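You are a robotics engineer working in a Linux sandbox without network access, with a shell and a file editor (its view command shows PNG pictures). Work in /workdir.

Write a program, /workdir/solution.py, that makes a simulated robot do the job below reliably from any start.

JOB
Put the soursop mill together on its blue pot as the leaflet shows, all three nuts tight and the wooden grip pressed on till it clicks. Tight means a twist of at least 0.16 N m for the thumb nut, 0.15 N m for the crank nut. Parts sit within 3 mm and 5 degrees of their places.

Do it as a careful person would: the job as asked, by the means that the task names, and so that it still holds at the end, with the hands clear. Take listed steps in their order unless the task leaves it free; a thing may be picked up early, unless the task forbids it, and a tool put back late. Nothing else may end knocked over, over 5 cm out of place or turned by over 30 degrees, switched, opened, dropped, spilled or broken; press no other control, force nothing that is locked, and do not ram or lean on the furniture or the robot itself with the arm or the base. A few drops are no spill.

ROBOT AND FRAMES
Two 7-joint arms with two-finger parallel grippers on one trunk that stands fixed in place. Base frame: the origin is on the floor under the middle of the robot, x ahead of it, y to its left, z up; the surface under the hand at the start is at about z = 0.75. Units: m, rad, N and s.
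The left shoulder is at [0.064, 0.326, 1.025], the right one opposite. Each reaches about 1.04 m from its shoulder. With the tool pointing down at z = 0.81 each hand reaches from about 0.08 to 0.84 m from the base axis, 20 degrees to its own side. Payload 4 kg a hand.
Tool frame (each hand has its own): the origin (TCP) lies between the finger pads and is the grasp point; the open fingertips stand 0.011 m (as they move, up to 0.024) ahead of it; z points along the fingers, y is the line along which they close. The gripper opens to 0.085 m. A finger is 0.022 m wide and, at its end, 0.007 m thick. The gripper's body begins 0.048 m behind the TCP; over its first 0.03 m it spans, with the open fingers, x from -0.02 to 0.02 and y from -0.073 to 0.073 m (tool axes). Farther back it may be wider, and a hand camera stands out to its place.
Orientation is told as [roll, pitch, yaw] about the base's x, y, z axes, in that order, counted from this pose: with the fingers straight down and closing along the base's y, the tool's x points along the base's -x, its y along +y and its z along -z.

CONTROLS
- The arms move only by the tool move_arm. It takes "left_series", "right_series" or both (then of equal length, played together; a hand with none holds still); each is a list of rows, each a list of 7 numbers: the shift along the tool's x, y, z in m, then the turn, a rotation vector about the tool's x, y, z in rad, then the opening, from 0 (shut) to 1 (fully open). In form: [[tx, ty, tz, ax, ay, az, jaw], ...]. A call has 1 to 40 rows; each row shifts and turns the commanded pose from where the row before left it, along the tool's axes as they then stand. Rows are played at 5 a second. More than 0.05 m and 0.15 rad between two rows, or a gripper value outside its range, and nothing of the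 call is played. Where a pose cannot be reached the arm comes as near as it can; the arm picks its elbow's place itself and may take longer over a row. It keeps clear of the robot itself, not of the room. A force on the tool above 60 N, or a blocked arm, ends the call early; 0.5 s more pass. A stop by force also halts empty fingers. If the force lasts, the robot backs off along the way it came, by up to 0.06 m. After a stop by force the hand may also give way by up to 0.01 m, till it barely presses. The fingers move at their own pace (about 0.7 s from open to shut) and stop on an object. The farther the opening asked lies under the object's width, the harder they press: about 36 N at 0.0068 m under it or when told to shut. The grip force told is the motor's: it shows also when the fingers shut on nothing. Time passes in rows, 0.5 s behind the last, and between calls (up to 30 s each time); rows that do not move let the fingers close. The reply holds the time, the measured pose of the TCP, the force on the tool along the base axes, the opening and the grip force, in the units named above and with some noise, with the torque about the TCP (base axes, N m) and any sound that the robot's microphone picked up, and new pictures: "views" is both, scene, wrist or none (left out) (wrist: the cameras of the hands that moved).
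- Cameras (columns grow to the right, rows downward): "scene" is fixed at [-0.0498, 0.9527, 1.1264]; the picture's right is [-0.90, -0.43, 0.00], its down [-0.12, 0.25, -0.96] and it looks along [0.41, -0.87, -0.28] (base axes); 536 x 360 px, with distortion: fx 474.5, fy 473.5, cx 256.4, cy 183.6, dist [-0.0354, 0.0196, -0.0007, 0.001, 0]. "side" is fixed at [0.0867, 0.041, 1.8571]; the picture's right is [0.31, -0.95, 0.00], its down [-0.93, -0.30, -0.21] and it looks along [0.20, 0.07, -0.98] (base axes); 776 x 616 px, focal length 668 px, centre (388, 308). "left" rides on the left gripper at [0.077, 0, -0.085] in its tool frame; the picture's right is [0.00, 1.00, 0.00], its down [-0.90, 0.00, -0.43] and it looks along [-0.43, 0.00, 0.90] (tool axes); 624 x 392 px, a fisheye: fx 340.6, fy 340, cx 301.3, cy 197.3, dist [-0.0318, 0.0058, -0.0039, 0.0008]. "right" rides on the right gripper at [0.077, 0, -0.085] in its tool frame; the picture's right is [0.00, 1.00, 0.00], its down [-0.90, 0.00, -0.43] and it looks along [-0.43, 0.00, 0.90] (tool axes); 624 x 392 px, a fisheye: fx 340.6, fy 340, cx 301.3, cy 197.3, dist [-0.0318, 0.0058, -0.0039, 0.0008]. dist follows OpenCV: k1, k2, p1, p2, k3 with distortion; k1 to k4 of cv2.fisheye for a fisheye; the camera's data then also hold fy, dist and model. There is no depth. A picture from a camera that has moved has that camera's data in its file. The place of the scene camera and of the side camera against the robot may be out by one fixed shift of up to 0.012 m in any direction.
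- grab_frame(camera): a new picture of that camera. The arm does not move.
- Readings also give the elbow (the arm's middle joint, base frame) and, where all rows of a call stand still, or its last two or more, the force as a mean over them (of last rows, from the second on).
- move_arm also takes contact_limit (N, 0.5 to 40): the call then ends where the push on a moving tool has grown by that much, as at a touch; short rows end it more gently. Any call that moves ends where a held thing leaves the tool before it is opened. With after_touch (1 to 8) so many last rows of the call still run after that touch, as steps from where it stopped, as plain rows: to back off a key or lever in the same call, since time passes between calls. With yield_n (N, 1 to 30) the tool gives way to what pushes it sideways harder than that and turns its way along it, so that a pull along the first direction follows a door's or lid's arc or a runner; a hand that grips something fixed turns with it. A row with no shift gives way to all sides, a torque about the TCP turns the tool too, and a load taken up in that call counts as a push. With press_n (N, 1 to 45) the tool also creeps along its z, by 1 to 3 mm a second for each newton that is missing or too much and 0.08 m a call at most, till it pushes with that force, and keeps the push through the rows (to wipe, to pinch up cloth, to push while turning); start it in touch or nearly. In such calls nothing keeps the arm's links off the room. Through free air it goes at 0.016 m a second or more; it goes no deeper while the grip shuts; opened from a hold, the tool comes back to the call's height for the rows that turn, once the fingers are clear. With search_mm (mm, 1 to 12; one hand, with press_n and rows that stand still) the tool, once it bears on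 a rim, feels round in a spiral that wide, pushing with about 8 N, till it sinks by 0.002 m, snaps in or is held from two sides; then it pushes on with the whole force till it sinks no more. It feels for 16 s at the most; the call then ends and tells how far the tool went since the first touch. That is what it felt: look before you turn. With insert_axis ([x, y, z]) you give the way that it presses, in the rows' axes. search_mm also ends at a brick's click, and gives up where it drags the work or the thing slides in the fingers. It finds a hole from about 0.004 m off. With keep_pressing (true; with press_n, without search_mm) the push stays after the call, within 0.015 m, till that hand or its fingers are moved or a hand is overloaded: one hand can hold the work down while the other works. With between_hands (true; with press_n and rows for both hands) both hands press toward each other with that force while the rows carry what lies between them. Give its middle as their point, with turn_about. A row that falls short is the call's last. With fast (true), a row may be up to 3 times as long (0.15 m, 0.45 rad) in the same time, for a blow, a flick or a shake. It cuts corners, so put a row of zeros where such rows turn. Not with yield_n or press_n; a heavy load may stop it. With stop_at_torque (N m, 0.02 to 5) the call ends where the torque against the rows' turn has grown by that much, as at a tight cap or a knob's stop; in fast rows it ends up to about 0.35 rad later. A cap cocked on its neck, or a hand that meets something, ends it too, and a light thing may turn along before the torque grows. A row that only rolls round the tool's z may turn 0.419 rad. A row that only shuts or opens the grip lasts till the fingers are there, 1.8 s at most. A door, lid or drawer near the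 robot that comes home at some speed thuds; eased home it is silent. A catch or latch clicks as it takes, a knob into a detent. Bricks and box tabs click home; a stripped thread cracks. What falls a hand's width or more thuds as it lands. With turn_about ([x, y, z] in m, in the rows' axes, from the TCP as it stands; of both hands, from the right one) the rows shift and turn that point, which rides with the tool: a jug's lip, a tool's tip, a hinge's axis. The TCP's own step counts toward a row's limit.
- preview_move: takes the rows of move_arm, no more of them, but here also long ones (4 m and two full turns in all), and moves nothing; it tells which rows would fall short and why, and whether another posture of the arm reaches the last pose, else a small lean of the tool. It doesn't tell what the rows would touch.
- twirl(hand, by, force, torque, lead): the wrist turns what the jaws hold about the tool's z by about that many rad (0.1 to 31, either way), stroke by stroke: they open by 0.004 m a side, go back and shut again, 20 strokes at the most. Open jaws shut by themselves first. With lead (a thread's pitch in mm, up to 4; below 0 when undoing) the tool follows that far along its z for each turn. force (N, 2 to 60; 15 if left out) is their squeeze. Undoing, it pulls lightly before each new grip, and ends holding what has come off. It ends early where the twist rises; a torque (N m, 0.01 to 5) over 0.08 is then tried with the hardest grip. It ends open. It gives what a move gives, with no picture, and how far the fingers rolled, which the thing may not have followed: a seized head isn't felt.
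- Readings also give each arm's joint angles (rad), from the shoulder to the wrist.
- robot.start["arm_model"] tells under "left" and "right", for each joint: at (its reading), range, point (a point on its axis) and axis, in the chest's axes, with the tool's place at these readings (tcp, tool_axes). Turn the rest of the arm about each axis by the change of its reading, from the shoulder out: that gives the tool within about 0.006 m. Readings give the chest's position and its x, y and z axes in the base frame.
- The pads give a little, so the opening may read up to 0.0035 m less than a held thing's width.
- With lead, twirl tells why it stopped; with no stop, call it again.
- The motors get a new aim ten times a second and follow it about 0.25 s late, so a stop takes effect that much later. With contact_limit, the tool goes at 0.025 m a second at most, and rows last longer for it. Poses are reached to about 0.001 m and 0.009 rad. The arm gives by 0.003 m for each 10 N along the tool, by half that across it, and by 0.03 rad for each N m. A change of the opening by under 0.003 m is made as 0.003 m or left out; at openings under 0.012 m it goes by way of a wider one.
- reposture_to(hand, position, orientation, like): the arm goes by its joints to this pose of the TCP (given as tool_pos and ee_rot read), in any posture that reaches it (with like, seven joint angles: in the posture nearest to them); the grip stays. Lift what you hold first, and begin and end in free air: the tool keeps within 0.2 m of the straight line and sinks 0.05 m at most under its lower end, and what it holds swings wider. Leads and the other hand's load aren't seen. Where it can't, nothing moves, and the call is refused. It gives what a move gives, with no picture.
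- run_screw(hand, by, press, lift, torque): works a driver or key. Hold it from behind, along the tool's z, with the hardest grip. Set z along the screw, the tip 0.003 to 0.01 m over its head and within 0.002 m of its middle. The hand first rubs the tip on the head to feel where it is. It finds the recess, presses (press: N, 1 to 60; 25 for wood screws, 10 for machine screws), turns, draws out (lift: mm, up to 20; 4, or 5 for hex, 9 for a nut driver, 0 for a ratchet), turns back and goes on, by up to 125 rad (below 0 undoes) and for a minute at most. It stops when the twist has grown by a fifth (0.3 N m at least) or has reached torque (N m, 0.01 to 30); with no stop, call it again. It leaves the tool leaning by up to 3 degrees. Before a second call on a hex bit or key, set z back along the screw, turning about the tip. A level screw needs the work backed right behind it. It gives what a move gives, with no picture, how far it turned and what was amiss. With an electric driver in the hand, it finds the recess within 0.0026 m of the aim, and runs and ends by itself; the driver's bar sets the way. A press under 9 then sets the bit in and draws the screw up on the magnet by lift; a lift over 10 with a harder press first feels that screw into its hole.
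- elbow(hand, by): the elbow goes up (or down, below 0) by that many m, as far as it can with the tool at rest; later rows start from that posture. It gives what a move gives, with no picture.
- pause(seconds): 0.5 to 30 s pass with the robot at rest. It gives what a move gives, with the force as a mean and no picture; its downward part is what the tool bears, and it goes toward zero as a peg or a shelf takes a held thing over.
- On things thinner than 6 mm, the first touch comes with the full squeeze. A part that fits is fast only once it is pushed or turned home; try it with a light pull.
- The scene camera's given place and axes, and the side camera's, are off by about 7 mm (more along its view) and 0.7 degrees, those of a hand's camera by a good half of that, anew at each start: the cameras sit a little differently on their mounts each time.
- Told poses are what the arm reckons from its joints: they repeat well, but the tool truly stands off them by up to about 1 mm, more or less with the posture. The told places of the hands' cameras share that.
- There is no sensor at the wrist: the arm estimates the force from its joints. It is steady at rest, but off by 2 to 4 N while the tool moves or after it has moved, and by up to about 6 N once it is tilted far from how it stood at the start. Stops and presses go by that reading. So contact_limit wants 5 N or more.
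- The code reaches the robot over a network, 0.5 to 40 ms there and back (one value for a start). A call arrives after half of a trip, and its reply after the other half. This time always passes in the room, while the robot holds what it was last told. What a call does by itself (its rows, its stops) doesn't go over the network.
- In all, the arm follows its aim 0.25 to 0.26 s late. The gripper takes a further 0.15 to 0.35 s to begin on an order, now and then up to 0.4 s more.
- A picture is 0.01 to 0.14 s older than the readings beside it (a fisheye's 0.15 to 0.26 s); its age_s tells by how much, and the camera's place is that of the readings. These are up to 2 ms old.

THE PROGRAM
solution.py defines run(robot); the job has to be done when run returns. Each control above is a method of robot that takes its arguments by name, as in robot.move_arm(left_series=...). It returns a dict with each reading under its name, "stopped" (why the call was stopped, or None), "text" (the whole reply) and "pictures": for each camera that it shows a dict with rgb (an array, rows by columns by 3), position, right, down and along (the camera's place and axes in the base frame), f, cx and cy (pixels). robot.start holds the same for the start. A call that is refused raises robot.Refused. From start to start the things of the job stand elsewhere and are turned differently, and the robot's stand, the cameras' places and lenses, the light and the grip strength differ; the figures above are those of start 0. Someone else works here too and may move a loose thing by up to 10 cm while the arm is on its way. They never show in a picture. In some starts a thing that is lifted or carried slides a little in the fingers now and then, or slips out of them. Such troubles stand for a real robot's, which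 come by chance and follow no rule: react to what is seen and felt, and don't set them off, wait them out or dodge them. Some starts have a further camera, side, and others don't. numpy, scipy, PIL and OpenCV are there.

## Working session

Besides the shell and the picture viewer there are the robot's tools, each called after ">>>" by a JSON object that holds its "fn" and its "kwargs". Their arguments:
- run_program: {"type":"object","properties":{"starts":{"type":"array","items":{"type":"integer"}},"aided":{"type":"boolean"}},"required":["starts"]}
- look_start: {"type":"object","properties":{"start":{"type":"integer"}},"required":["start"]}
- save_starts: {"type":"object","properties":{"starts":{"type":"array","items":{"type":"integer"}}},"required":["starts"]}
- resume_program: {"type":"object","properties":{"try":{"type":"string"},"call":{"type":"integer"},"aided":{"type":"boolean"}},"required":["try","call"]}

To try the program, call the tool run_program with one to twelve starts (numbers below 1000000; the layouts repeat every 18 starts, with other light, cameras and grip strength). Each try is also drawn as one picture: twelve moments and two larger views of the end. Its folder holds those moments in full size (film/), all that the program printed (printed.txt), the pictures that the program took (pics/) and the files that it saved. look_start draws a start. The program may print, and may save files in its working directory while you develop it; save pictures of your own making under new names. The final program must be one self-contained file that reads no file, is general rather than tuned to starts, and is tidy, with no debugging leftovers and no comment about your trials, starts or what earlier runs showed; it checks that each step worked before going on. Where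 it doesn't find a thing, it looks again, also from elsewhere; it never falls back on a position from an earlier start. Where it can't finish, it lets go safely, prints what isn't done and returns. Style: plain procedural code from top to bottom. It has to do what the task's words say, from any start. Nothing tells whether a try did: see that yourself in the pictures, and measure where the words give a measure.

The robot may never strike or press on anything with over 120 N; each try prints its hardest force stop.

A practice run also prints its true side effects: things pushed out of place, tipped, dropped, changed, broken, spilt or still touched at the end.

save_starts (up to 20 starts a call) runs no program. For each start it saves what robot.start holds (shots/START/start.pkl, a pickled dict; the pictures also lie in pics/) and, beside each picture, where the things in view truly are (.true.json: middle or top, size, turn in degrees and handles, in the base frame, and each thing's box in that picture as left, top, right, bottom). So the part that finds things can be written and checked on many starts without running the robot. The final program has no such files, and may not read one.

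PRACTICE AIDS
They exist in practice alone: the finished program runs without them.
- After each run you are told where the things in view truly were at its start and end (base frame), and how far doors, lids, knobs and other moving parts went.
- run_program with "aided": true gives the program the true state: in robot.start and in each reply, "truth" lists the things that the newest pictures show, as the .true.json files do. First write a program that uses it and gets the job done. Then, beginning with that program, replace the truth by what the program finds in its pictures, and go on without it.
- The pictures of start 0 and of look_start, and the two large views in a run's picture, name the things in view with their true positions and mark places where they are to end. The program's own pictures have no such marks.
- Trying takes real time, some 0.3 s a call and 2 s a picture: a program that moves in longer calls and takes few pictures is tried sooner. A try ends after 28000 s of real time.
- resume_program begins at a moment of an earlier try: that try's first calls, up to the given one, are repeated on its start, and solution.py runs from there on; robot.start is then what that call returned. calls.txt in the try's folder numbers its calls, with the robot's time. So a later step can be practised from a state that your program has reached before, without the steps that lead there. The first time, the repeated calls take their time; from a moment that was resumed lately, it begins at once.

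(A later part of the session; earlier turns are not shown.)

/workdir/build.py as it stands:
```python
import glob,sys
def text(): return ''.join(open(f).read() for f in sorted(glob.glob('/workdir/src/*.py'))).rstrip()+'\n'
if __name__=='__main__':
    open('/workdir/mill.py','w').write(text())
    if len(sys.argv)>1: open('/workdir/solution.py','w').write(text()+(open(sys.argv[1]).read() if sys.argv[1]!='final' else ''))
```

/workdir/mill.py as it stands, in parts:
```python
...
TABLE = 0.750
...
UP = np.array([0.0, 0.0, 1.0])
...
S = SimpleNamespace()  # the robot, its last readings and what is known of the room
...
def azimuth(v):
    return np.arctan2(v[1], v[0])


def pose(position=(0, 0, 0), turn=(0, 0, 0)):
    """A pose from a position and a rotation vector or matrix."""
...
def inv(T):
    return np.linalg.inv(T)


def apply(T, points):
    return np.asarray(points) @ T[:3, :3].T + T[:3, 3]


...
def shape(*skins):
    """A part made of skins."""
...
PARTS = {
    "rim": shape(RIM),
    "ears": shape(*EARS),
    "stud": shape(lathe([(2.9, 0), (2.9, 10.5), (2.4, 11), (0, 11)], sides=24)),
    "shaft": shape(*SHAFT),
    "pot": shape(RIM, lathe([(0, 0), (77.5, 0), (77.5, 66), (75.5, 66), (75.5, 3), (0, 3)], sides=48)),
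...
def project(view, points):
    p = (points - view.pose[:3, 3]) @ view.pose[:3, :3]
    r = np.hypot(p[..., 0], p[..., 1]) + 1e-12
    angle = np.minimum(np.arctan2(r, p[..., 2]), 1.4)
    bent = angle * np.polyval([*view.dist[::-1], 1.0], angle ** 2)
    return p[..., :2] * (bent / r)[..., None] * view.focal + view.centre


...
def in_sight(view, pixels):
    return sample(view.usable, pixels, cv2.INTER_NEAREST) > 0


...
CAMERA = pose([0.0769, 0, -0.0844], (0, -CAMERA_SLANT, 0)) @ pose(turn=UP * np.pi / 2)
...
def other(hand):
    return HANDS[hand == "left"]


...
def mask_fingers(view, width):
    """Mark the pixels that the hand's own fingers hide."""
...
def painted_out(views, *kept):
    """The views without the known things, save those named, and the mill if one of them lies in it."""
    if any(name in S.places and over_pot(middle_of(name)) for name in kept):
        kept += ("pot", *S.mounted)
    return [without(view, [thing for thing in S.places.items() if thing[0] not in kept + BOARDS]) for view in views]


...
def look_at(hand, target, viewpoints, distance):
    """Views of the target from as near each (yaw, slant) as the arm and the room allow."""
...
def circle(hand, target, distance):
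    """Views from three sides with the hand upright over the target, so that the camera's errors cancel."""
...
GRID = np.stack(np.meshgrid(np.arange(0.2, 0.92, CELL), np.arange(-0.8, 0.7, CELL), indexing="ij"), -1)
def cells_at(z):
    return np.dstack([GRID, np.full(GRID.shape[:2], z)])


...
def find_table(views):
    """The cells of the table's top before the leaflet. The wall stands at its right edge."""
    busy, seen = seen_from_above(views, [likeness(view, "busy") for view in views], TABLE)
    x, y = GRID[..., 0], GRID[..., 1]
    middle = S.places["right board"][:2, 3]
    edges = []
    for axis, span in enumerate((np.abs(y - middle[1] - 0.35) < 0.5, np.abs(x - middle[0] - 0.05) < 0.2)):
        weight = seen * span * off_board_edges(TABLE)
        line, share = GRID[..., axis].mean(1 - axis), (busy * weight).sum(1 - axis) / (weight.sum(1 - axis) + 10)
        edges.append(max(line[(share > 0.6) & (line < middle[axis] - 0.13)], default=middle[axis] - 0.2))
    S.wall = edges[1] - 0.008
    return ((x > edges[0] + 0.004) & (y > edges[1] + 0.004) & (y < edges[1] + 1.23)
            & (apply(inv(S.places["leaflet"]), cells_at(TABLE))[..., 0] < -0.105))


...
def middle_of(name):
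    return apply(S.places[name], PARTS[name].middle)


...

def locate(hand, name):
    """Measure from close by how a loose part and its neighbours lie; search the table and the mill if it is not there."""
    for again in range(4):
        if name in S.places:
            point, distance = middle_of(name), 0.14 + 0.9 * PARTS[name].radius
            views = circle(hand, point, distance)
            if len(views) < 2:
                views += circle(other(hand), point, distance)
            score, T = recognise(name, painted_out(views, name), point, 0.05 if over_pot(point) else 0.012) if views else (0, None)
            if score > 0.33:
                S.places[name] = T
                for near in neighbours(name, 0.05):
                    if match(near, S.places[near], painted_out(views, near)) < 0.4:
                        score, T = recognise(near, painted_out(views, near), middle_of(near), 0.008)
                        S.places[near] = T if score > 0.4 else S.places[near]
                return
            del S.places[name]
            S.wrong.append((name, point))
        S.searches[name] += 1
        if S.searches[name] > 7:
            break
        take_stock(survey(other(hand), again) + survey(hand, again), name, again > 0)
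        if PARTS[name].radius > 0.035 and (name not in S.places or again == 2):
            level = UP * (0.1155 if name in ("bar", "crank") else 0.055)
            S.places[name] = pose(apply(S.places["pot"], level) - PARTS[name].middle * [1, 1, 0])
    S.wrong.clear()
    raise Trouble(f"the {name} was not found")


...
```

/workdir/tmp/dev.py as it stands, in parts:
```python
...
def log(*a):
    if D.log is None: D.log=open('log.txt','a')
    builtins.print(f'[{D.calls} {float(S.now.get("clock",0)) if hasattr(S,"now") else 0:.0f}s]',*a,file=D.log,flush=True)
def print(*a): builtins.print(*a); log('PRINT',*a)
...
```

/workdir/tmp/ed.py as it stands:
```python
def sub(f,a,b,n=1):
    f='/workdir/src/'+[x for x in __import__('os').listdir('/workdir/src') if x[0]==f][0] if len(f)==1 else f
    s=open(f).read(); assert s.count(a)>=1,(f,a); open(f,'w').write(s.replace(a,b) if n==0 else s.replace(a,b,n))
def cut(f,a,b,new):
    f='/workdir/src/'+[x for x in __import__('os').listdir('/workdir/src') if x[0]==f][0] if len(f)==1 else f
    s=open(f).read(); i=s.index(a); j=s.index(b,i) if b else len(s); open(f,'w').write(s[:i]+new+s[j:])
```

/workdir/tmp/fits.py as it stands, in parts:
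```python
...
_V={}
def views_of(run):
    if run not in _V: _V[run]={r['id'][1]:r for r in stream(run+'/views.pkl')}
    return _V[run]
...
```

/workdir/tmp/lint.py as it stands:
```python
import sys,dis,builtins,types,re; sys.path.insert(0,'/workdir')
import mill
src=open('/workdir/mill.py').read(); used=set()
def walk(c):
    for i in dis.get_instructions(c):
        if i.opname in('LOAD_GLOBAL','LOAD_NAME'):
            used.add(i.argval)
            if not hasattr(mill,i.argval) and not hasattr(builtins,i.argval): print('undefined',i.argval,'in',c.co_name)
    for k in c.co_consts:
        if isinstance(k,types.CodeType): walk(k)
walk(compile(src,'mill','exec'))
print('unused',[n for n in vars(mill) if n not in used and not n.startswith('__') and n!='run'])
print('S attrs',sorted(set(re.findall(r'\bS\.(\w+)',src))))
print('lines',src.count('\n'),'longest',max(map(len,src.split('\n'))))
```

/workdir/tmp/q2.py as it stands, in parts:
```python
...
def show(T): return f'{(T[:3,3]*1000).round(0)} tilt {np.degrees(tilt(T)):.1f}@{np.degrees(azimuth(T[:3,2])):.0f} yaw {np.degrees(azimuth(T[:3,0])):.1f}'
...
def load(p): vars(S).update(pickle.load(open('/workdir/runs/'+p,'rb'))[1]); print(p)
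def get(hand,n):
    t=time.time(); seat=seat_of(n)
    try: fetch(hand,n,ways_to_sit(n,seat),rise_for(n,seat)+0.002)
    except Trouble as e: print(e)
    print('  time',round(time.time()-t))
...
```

View /workdir/tmp/m.png

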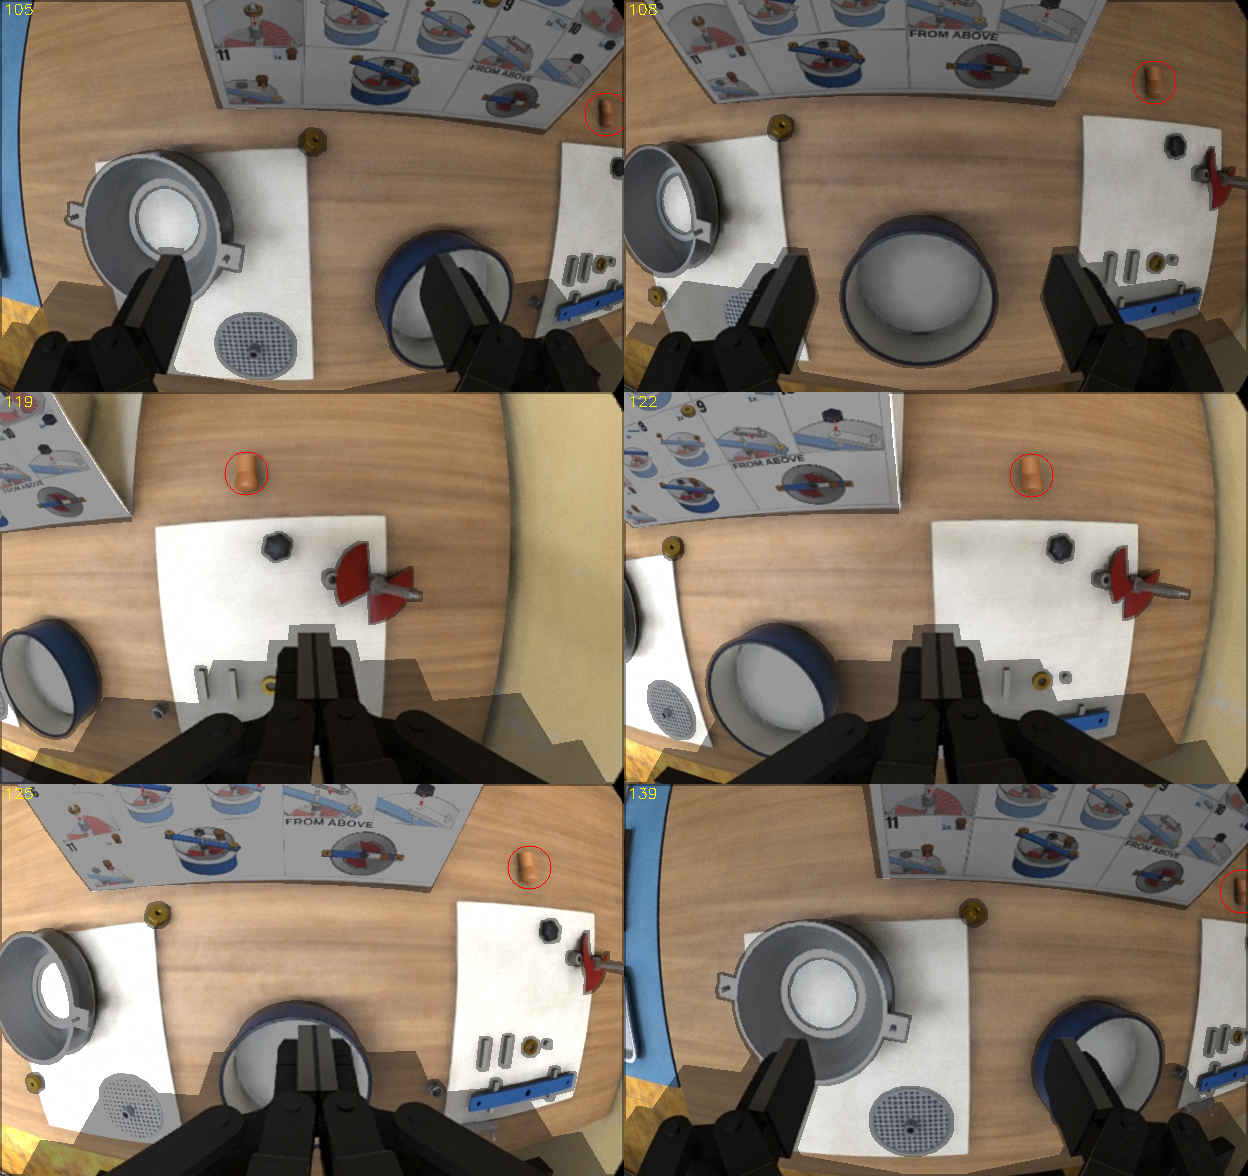

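```bash
cd /workdir && cat > tmp/e1.py <<'E'
from ed import *
sub('h','''    return ((x > edges[0] + 0.004) & (y > edges[1] + 0.004) & (y < edges[1] + 1.23)
            & (apply(inv(S.places["leaflet"]), cells_at(TABLE))[..., 0] < -0.105))''','''    behind, beside, _ = apply(inv(S.places["leaflet"]), cells_at(TABLE)).transpose(2, 0, 1)
    return ((x > edges[0] + 0.004) & (y > edges[1] + 0.004) & (y < edges[1] + 1.23)
            & (behind < np.where(np.abs(beside) < 0.22, -0.105, 0.09)))''')
sub('h',"The cells of the table's top before the leaflet.","The cells of the table's top before and beside the leaflet.")
E
PYTHONPATH=tmp python3 tmp/e1.py; python3 build.py; grep -E "PRINT|recognise crank nut|take " runs/041_start102/log.txt | cut -c1-200 | tail -22;  python3 tmp/b2.py 102 "crank nut" "[0.406,-0.055,0.759]" 700
```

```text
[338 560s] take right bush lean 0 tooltilt 0 cost 0.0 room 20
[390 639s] take right bar lean 0 tooltilt 0 cost 0.0 room 20
[447 737s] take left first thumb nut lean 0 tooltilt 0 cost 0.0 room 20
[519 1063s] take left second thumb nut lean 0 tooltilt 0 cost 0.0 room 20
[595 1407s] take right crank lean 0 tooltilt 0 cost 0.9 room 8
[651 1492s]   recognise crank nut [642, 645, 651] 0.39 [ 276.  -115.4  755.5] tilt 42.0@78 yaw -1.2 
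[651 1492s] take right crank nut lean 30 tooltilt 12 cost 0.0 room 20
[686 1551s]   recognise crank nut [680, 683, 686] 0.54 [ 440.3 -344.2  758.3] tilt 0.0@157 yaw 30.8 
[686 1551s] take right crank nut lean 0 tooltilt 0 cost 0.0 room 20
[699 1571s] PRINT Trouble: the crank nut slipped out of the fingers.
[759 1662s]   recognise crank nut [749, 755, 759] 0.28 [405.3 -54.7 767.1] tilt 179.3@-5 yaw 159.0 
[802 1721s]   recognise crank nut [796, 799, 802] 0.16 [203.8 -58.3 759. ] tilt 93.7@0 yaw 154.0 
[872 1807s] PRINT Trouble: the crank nut was not found.
[931 1901s]   recognise crank nut [920, 925, 931] 0.28 [405.2 -54.5 766.7] tilt 178.8@-38 yaw 158.7 
[975 1967s]   recognise crank nut [969, 972, 975] 0.18 [204.1 -72.8 761.4] tilt 89.6@-1 yaw -86.0 
[1009 2010s] PRINT Trouble: the crank nut was not found.
[1020 2031s] PRINT Trouble: the crank nut was not found.
[1031 2051s] PRINT Trouble: the crank nut was not found.
[1042 2069s] PRINT Trouble: the crank nut was not found.
[1053 2087s] PRINT Trouble: the crank nut was not found.
[1064 2106s] PRINT Trouble: the crank nut was not found.
[1068 2116s] PRINT Not done: crank nut, grip.
table True leaflet [0.735 0.017 0.75 ] 2.0 [-0.331 -0.06   0.009]
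716 [(np.float32(1.0), [408.0, -54.0]), (np.float32(0.52), [226.0, -86.0])] seen in [725, 733, 739, 742, 745]
764 [(np.float32(1.0), [408.0, -54.0]), (np.float32(0.51), [226.0, -64.0])] seen in [781, 787, 793]
809 [(np.float32(1.0), [410.0, -54.0])] seen in [818, 826, 832, 835, 838]
843 [(np.float32(1.0), [408.0, -54.0])] seen in [860, 866, 872]
888 [(np.float32(1.0), [408.0, -54.0]), (np.float32(0.53), [226.0, -86.0])] seen in [897, 905, 911, 914, 917]
936 [(np.float32(1.0), [408.0, -54.0]), (np.float32(0.52), [226.0, -66.0])] seen in [953, 959, 965]
980 [(np.float32(1.0), [408.0, -54.0])] seen in [989, 997, 1003, 1006, 1009]
```

View /workdir/tmp/m.png

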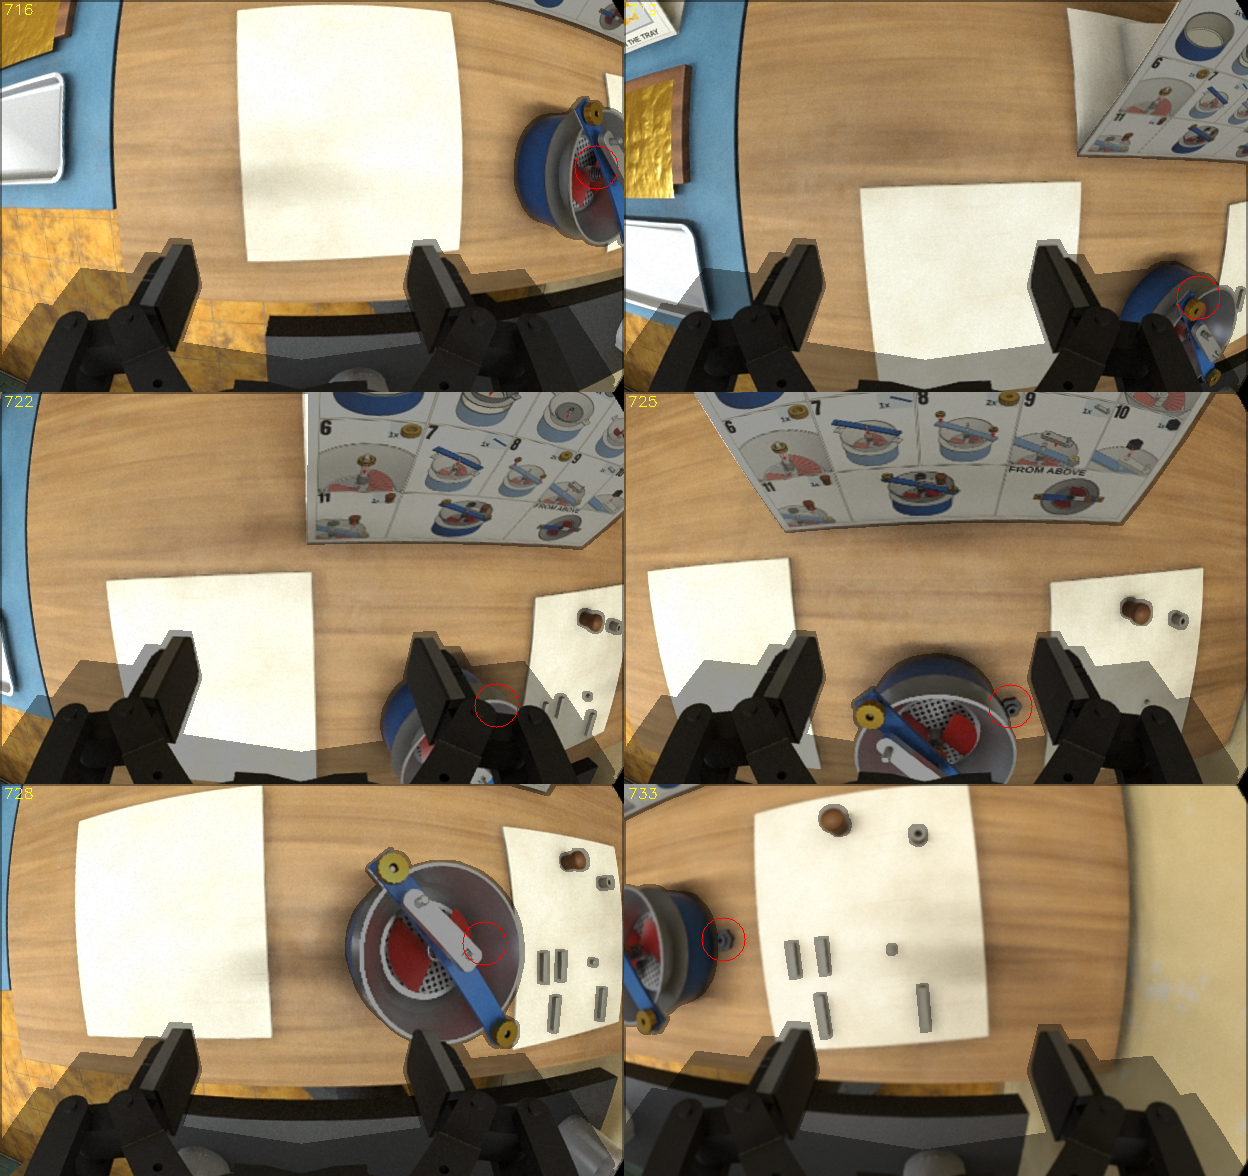

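```bash
cd /workdir && cat tmp/z1.py; cat > tmp/h3.py <<'E'
exec(open('/workdir/tmp/q2.py').read().split("load('038")[0])
load('041_start102/cp_end.pkl')
for a in (0,2,4):
    S.places['crank nut']=pose([0.4053,-0.0547,0.7675],UP*a)@pose(turn=(0,np.radians(179.3),0)); get('right','crank nut')
load('041_start101/cp_end.pkl')
x,y=GRID.transpose(2,0,1); b,s,_=apply(inv(S.places['leaflet']),cells_at(TABLE)).transpose(2,0,1); S.table|=(x>0.5)&(y>S.wall+0.012)&(y<S.wall+1.23)&(b<np.where(abs(s)<0.22,-0.105,0.09))
for a in (0,1.5,3.14,4.7):
    T=pose([0.712,-0.248,0.763],UP*a)@pose(turn=(0,np.radians(85),0))@pose(-PARTS['grip'].middle); S.places['grip']=T; print(show(T)); get('right','grip')
E
python3 tmp/h3.py; python3 tmp/fits.py 041_start102 3 759 931
```

```text
import io,contextlib
exec(open('/workdir/tmp/q2.py').read().split("load('038")[0])
rng=np.random.default_rng(int(sys.argv[1])); names=sys.argv[3:]; N=int(sys.argv[2])
TILTS={'hopper':[0],'sieve':[0],'rotor':[15,105],'spring':[0,90,90],'bush':[0,90],'bar':[0],'first thumb nut':[0,180,40,40],'crank':[0,90,165],'crank nut':[0,36,170],'grip':[0,85,85]}
_sd=mill.set_down
def sd(h,p):
    n=S.held[h].name; _sd(h,p); T=S.places[n]
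    up=0.01<tilt(T)<0.35 and n!='rotor' or n=='crank' and abs(tilt(T)-1.15)<0.02
    if up or 'nut' in n and 60<np.degrees(tilt(T))<120:
        c=apply(T,PARTS[n].middle); T=levelled(T,0 if up else np.radians(40 if 'thumb' in n else 36)); T=shifted(T,c-apply(T,PARTS[n].middle))
        P=apply(T,PARTS[n].cloud); S.places[n]=shifted(T,-UP*(P[:,2]-floor_under(P,0)).min())
mill.set_down=sd
runs=sorted(glob.glob('/workdir/runs/039_*'))
for n in names:
    res=collections.Counter(); t0=time.time()
    for i in range(N):
        run=runs[rng.integers(len(runs))]
        cps=sorted((int(f.split('cp_')[1].split('_')[0]),f) for f in glob.glob(run+'/cp_*_'+n.replace(' ','_')+'.pkl') if f.split('cp_')[1].split('_',1)[1]==n.replace(' ','_')+'.pkl')
        if not cps: continue
        with contextlib.redirect_stdout(io.StringIO()): load(cps[0][1].split('runs/')[1])
        if n not in S.places: continue
        a,b=middle_of(n),seat_of(n)[:3,3]; pts=obstacles(n); tl=TILTS[n][rng.integers(len(TILTS[n]))]
        for k in range(200):
            p=a+(b-a)*rng.uniform(0,1)+rng.normal(0,0.05,3)
            L=lying_poses(n,np.radians(tl)); L=[x for x in L if n!='crank' or tl==0 or (abs(x[2,0])<0.02 if tl==90 else x[2,0]>0.25)]; T=L[rng.integers(len(L))]; T=shifted(turned(T,UP*rng.uniform(0,6.28),(0,0,0)),[p[0],p[1],TABLE])
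            P=apply(T,PARTS[n].cloud); f=floor_under(P,0)
            if np.ptp(f)>0 and (PARTS[n].radius<0.035 or k<100) or over_pot(p) or np.hypot(*(p-S.places['pot'][:3,3])[:2])<0.078 or p[0]<0.27 or p[0]>0.72: continue
            T=shifted(T,UP*(f-P[:,2]).max())
            if cKDTree(pts).query(apply(T,PARTS[n].cloud))[0].min()>0.003: break
        T=shifted(T,UP*rng.uniform(-0.001,0.0005))
        if n in('spring','bush') and T[:3,2]@(EASY-T[:3,3])<0: T=T@pose(2*PARTS[n].middle,(0,np.pi,0))
        if len(WAYS[n][2])==1: T=spun(T,azimuth(T[2,:2]))
        S.places[n]=T; S.held={h:None for h in HANDS}; keep=dict(S.places)
        o=io.StringIO()
        with contextlib.redirect_stdout(o): get(hand_for(n),n)
        o=o.getvalue(); ok=any(S.held.values()); res[tl,ok]+=1
        if not ok:
            d=np.hypot(*(apply(T,PARTS[n].middle)-keep['pot'][:3,3])[:2]); near=cKDTree(pts).query(apply(T,PARTS[n].cloud))[0].min()
            tag=f'{n.replace(" ","_")}_{sys.argv[1]}_{i}'; pickle.dump((cps[0][1],keep),open(f'/workdir/tmp/fz/{tag}.pkl','wb'))
            print('  FAIL',tag,run[-2:],show(T),f'pot {d*1000:.0f} near {near*1000:.0f} takes',o.count('take '),o.strip().split('\n')[-2][:30],flush=True)
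    print(n,sorted(res.items()),round(time.time()-t0),flush=True)
041_start102/cp_end.pkl
  take right crank nut 120
  down [ 484. -156.  775.] tilt 90.0@150 yaw 60.0
  take right crank nut 60
  down [ 476. -152.  761.] tilt 0.0@-90 yaw -73.5
  take right crank nut 0
  time 8
  take right crank nut 120
  down [ 485. -153.  775.] tilt 90.0@175 yaw -95.4
  take right crank nut 45
  down [ 476. -152.  761.] tilt 0.0@-125 yaw -43.5
  take right crank nut 0
  time 4
  take right crank nut 120
  down [ 485. -154.  776.] tilt 90.0@169 yaw -100.8
  take right crank nut 45
  down [ 476. -152.  761.] tilt 0.0@49 yaw -163.5
  take right crank nut 0
  time 3
041_start101/cp_end.pkl
[ 691. -248.  761.] tilt 85.0@0 yaw 0.0
  take right grip 90
  down [ 614. -246.  772.] tilt 85.0@150 yaw 150.0
  take right grip 30
  down [ 596. -248.  761.] tilt 0.0@90 yaw 180.0
  take right grip 0
  time 1
[ 711. -269.  761.] tilt 85.0@86 yaw 85.9
  take right grip 60
  down [ 577. -179.  764.] tilt 17.2@146 yaw 145.9
  take right grip 0
  down [ 572. -176.  761.] tilt 0.0@56 yaw 145.9
  take right grip 0
  time 1
[ 733. -248.  761.] tilt 85.0@180 yaw 179.9
  take right grip 30
  down [ 596. -248.  761.] tilt 0.0@90 yaw 179.9
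  take right grip 0
  time 0
[ 712. -227.  761.] tilt 85.0@-91 yaw -90.7
  take right grip 45
  down [ 596. -236.  761.] tilt 0.0@29 yaw 119.3
  take right grip 0
  time 0
```

View /workdir/tmp/m.png

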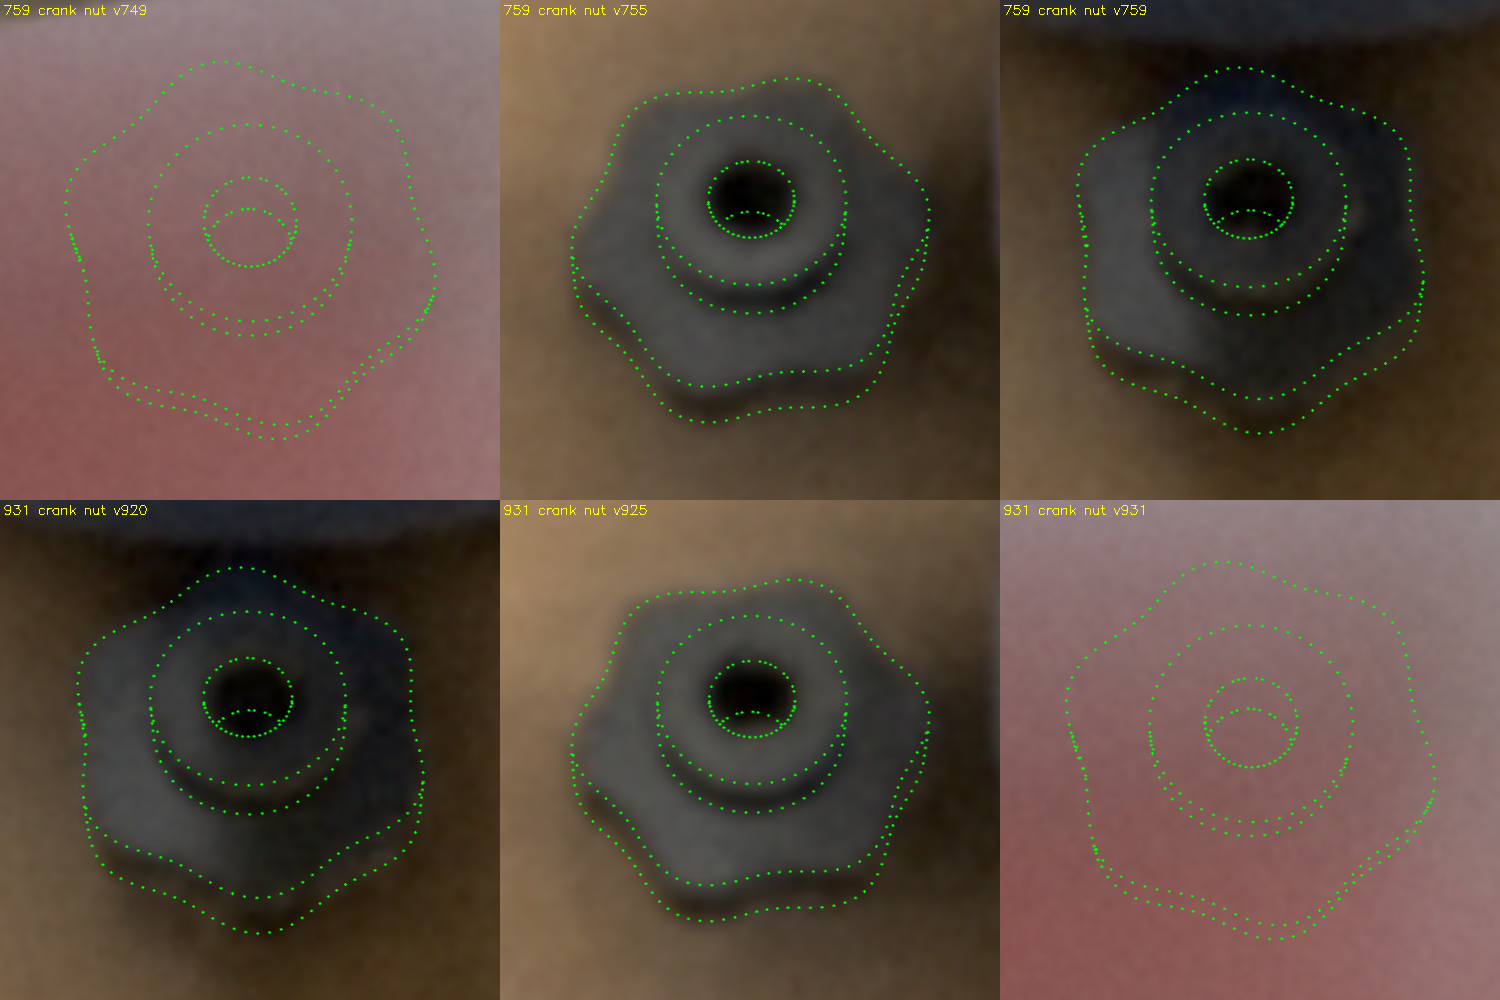

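```bash
cd /workdir && cat > tmp/e1.py <<'E'
from ed import *
sub('h','''def locate(hand, name):''','''def close_views(hand, name):
    """Views from close by in which a loose part is not hidden; if need be from its free side, or by the other hand."""
    point, distance = middle_of(name), 0.14 + 0.9 * PARTS[name].radius
    free_side = [(azimuth(S.places["pot"][:3, 3] - point) + turn, 0.7) for turn in (-0.7, 0.7)]
    cloud, views = apply(S.places[name], PARTS[name].cloud), []
    for looker, first in product((hand, other(hand)), (True, False)):
        if len(views) < 2:
            new = circle(looker, point, distance) if first else look_at(looker, point, free_side, distance)
            views += [view for view, bare in zip(new, painted_out(new, name)) if in_sight(bare, project(bare, cloud)).mean() > 0.4]
    return views


def locate(hand, name):''')
sub('h','''            point, distance = middle_of(name), 0.14 + 0.9 * PARTS[name].radius
            views = circle(hand, point, distance)
            if len(views) < 2:
                views += circle(other(hand), point, distance)
''','''            point, views = middle_of(name), close_views(hand, name)
''')
E
PYTHONPATH=tmp python3 tmp/e1.py; python3 build.py; sed -e 's/p=a+(b-a)\*rng.uniform(0,1)+rng.normal(0,0.05,3)/c=S.places["pot"][:3,3]; p=c+heading(azimuth(a-c)+rng.normal(0,0.9))*rng.uniform(0.085,0.125)/' -e "s/f'pot {d\*1000:.0f} near/f'pot {d*1000:.0f}@{np.degrees(azimuth(T[:3,3]-keep[\"pot\"][:3,3])):.0f} near/" tmp/z1.py > tmp/z3.py; (timeout 500 python3 tmp/z3.py 1 14 "first thumb nut" spring bush > tmp/o1.txt & timeout 500 python3 tmp/z3.py 2 14 "crank nut" grip crank > tmp/o2.txt; wait); cat tmp/o1.txt tmp/o2.txt
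cat > tmp/h4.py <<'E'
import sys,re; sys.path.insert(0,'/workdir/tmp')
from fits import *
import fits,mill,collections
from mill import *
R=collections.defaultdict(list)
for run in sorted(glob.glob('/workdir/runs/041_*')):
    V=views_of(run); vars(S).update(pickle.load(open(run+'/cp_end.pkl','rb'))[1])
    for l in open(run+'/log.txt'):
        m=re.search(r'recognise ([a-z ]+) (\[.*?\]) ([\d.]+)',l)
        if m:
            n=m.group(1); rs=[V[i] for i in eval(m.group(2))]
            S.places=dict(rs[-1]['places']); S.mounted=rs[-1]['mounted']
            if n not in S.places: continue
            for r in rs:
                v=SimpleNamespace(tool=r['reading'],pose=r['reading']@CAMERA@r['mount'],rgb=r['rgb'],focal=r['focal'],centre=r['centre'],dist=r['dist'],usable=np.ones(r['rgb'].shape[:2],np.uint8)); mask_fingers(v,r['width'])
                b=painted_out([v],n)[0]; R[n].append(round(float(in_sight(b,project(b,apply(S.places[n],PARTS[n].cloud))).mean()),2))
    fits._V.clear()
for n,L in R.items(): print(n,len(L),sorted(L)[:12])
E
python3 tmp/h4.py
```

```text
  FAIL first_thumb_nut_1_5 83 [485. 169. 754.] tilt 40.0@-172 yaw 8.2 pot 110@76 near 19 takes 1 there is no way to take the fi
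  FAIL first_thumb_nut_1_10 89 [698. 138. 754.] tilt 40.0@-37 yaw 143.4 pot 118@60 near 29 takes 1 there is no way to take the fi
first thumb nut [((0, True), 2), ((40, False), 2), ((40, True), 5), ((180, True), 5)] 35
  FAIL spring_1_1 85 [416.  32. 758.] tilt 90.0@143 yaw 136.4 pot 95@-83 near 5 takes 1 there is no way to take the sp
  FAIL spring_1_3 79 [ 641. -134.  759.] tilt 90.0@146 yaw 125.1 pot 99@-69 near 9 takes 1 there is no way to take the sp
  FAIL spring_1_6 83 [385. 148. 758.] tilt 90.0@-63 yaw 119.2 pot 103@130 near 13 takes 1 there is no way to take the sp
  FAIL spring_1_8 77 [529.  25. 759.] tilt 90.0@-175 yaw -113.5 pot 117@-95 near 21 takes 2 there is no way to take the sp
  FAIL spring_1_10 77 [628.  81. 759.] tilt 90.0@180 yaw -18.1 pot 97@-33 near 6 takes 1 there is no way to take the sp
  FAIL spring_1_11 89 [593. -58. 758.] tilt 90.0@93 yaw 97.0 pot 94@-116 near 4 takes 1 there is no way to take the sp
  FAIL spring_1_13 85 [496.  35. 758.] tilt 90.0@153 yaw -21.9 pot 125@-47 near 34 takes 1 there is no way to take the sp
spring [((0, True), 4), ((90, False), 7), ((90, True), 3)] 30
  FAIL bush_1_0 89 [639. -66. 761.] tilt 90.0@171 yaw -9.6 pot 100@-90 near 12 takes 1 there is no way to take the bu
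  FAIL bush_1_2 83 [479. -37. 761.] tilt 90.0@154 yaw 26.8 pot 97@-78 near 9 takes 1 there is no way to take the bu
  FAIL bush_1_8 73 [423.  52. 760.] tilt 90.0@133 yaw 128.5 pot 91@177 near 3 takes 1 there is no way to take the bu
  FAIL bush_1_9 87 [ 559. -135.  760.] tilt 90.0@123 yaw 101.4 pot 114@-94 near 26 takes 1 there is no way to take the bu
  FAIL bush_1_12 98 [461. 120. 761.] tilt 90.0@124 yaw 168.7 pot 99@-169 near 10 takes 1 there is no way to take the bu
bush [((0, True), 7), ((90, False), 5), ((90, True), 2)] 28
  FAIL crank_nut_2_1 77 [601.  64. 768.] tilt 170.0@147 yaw -153.1 pot 96@-50 near 4 takes 1 there is no way to take the cr
  FAIL crank_nut_2_5 87 [ 515. -115.  754.] tilt 36.0@-11 yaw -21.8 pot 109@-114 near 18 takes 1 there is no way to take the cr
crank nut [((0, True), 4), ((36, False), 1), ((36, True), 2), ((170, False), 1), ((170, True), 6)] 39
  FAIL grip_2_0 79 [481. -48. 760.] tilt 85.0@41 yaw -139.3 pot 103@-172 near 6 takes 1 there is no way to take the gr
  FAIL grip_2_7 85 [275.  65. 761.] tilt 85.0@43 yaw -137.0 pot 124@-150 near 25 takes 1 there is no way to take the gr
  FAIL grip_2_13 88 [706.  -3. 750.] tilt 0.0@0 yaw 97.3 pot 121@-10 near 21 takes 1 there is no way to take the gr
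grip [((0, False), 1), ((0, True), 1), ((85, False), 2), ((85, True), 8)] 33
  FAIL crank_2_5 98 [630.  36. 751.] tilt 0.0@0 yaw 34.7 pot 125@-56 near 20 takes 1 there is no way to take the cr
  FAIL crank_2_8 79 [ 625. -142.  759.] tilt 90.0@105 yaw -164.7 pot 103@-77 near 23 takes 1 there is no way to take the cr
  FAIL crank_2_9 77 [472.  70. 759.] tilt 90.0@68 yaw 158.1 pot 97@-134 near 4 takes 1 there is no way to take the cr
  FAIL crank_2_10 87 [663. -39. 765.] tilt 165.0@-128 yaw -121.7 pot 100@-13 near 13 takes 1 there is no way to take the cr
  FAIL crank_2_11 82 [455. -38. 760.] tilt 90.0@87 yaw -2.8 pot 104@-80 near 17 takes 1 there is no way to take the cr
crank [((0, False), 1), ((0, True), 4), ((90, False), 3), ((90, True), 1), ((165, False), 1)] 14
grip 78 [0.68, 0.68, 0.69, 0.72, 0.72, 0.75, 0.78, 0.79, 0.81, 0.84, 0.85, 0.94]
spring 54 [0.95, 0.99, 1.0, 1.0, 1.0, 1.0, 1.0, 1.0, 1.0, 1.0, 1.0, 1.0]
hopper 36 [0.98, 0.98, 0.99, 0.99, 0.99, 0.99, 0.99, 0.99, 0.99, 0.99, 1.0, 1.0]
sieve 36 [1.0, 1.0, 1.0, 1.0, 1.0, 1.0, 1.0, 1.0, 1.0, 1.0, 1.0, 1.0]
rotor 42 [0.25, 0.41, 0.69, 0.9, 0.9, 0.96, 0.96, 0.96, 0.97, 0.97, 0.97, 0.99]
bush 48 [0.97, 0.98, 0.98, 0.99, 1.0, 1.0, 1.0, 1.0, 1.0, 1.0, 1.0, 1.0]
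bar 42 [0.19, 0.29, 0.59, 0.59, 0.62, 0.84, 0.84, 0.84, 0.84, 0.84, 0.84, 0.84]
first thumb nut 54 [0.0, 0.0, 0.29, 0.3, 0.74, 0.91, 1.0, 1.0, 1.0, 1.0, 1.0, 1.0]
second thumb nut 48 [0.99, 1.0, 1.0, 1.0, 1.0, 1.0, 1.0, 1.0, 1.0, 1.0, 1.0, 1.0]
crank 60 [0.0, 0.56, 0.58, 0.67, 0.73, 0.77, 0.87, 0.91, 0.92, 0.92, 0.93, 0.93]
crank nut 69 [0.0, 0.0, 0.6, 0.73, 0.94, 0.96, 0.97, 0.97, 0.98, 1.0, 1.0, 1.0]
```

```bash
cd /workdir; cat mk.sh; python3 build.py final && python3 tmp/lint.py; sh mk.sh && python3 -c "
import solution" && grep -n "hold_rotor\|release_rotor" solution.py
```

```text
cd /workdir && cat tmp/dev.py "$@" > tmp/extra.py && python3 build.py tmp/extra.py && python3 -c "import solution"
unused []
S attrs ['aim', 'arms', 'before', 'chance', 'clicked', 'fast', 'held', 'mount', 'mounted', 'now', 'opening', 'places', 'resting', 'robot', 'samples', 'searches', 'table', 'troubled', 'wall', 'wrong']
lines 1917 longest 140
```

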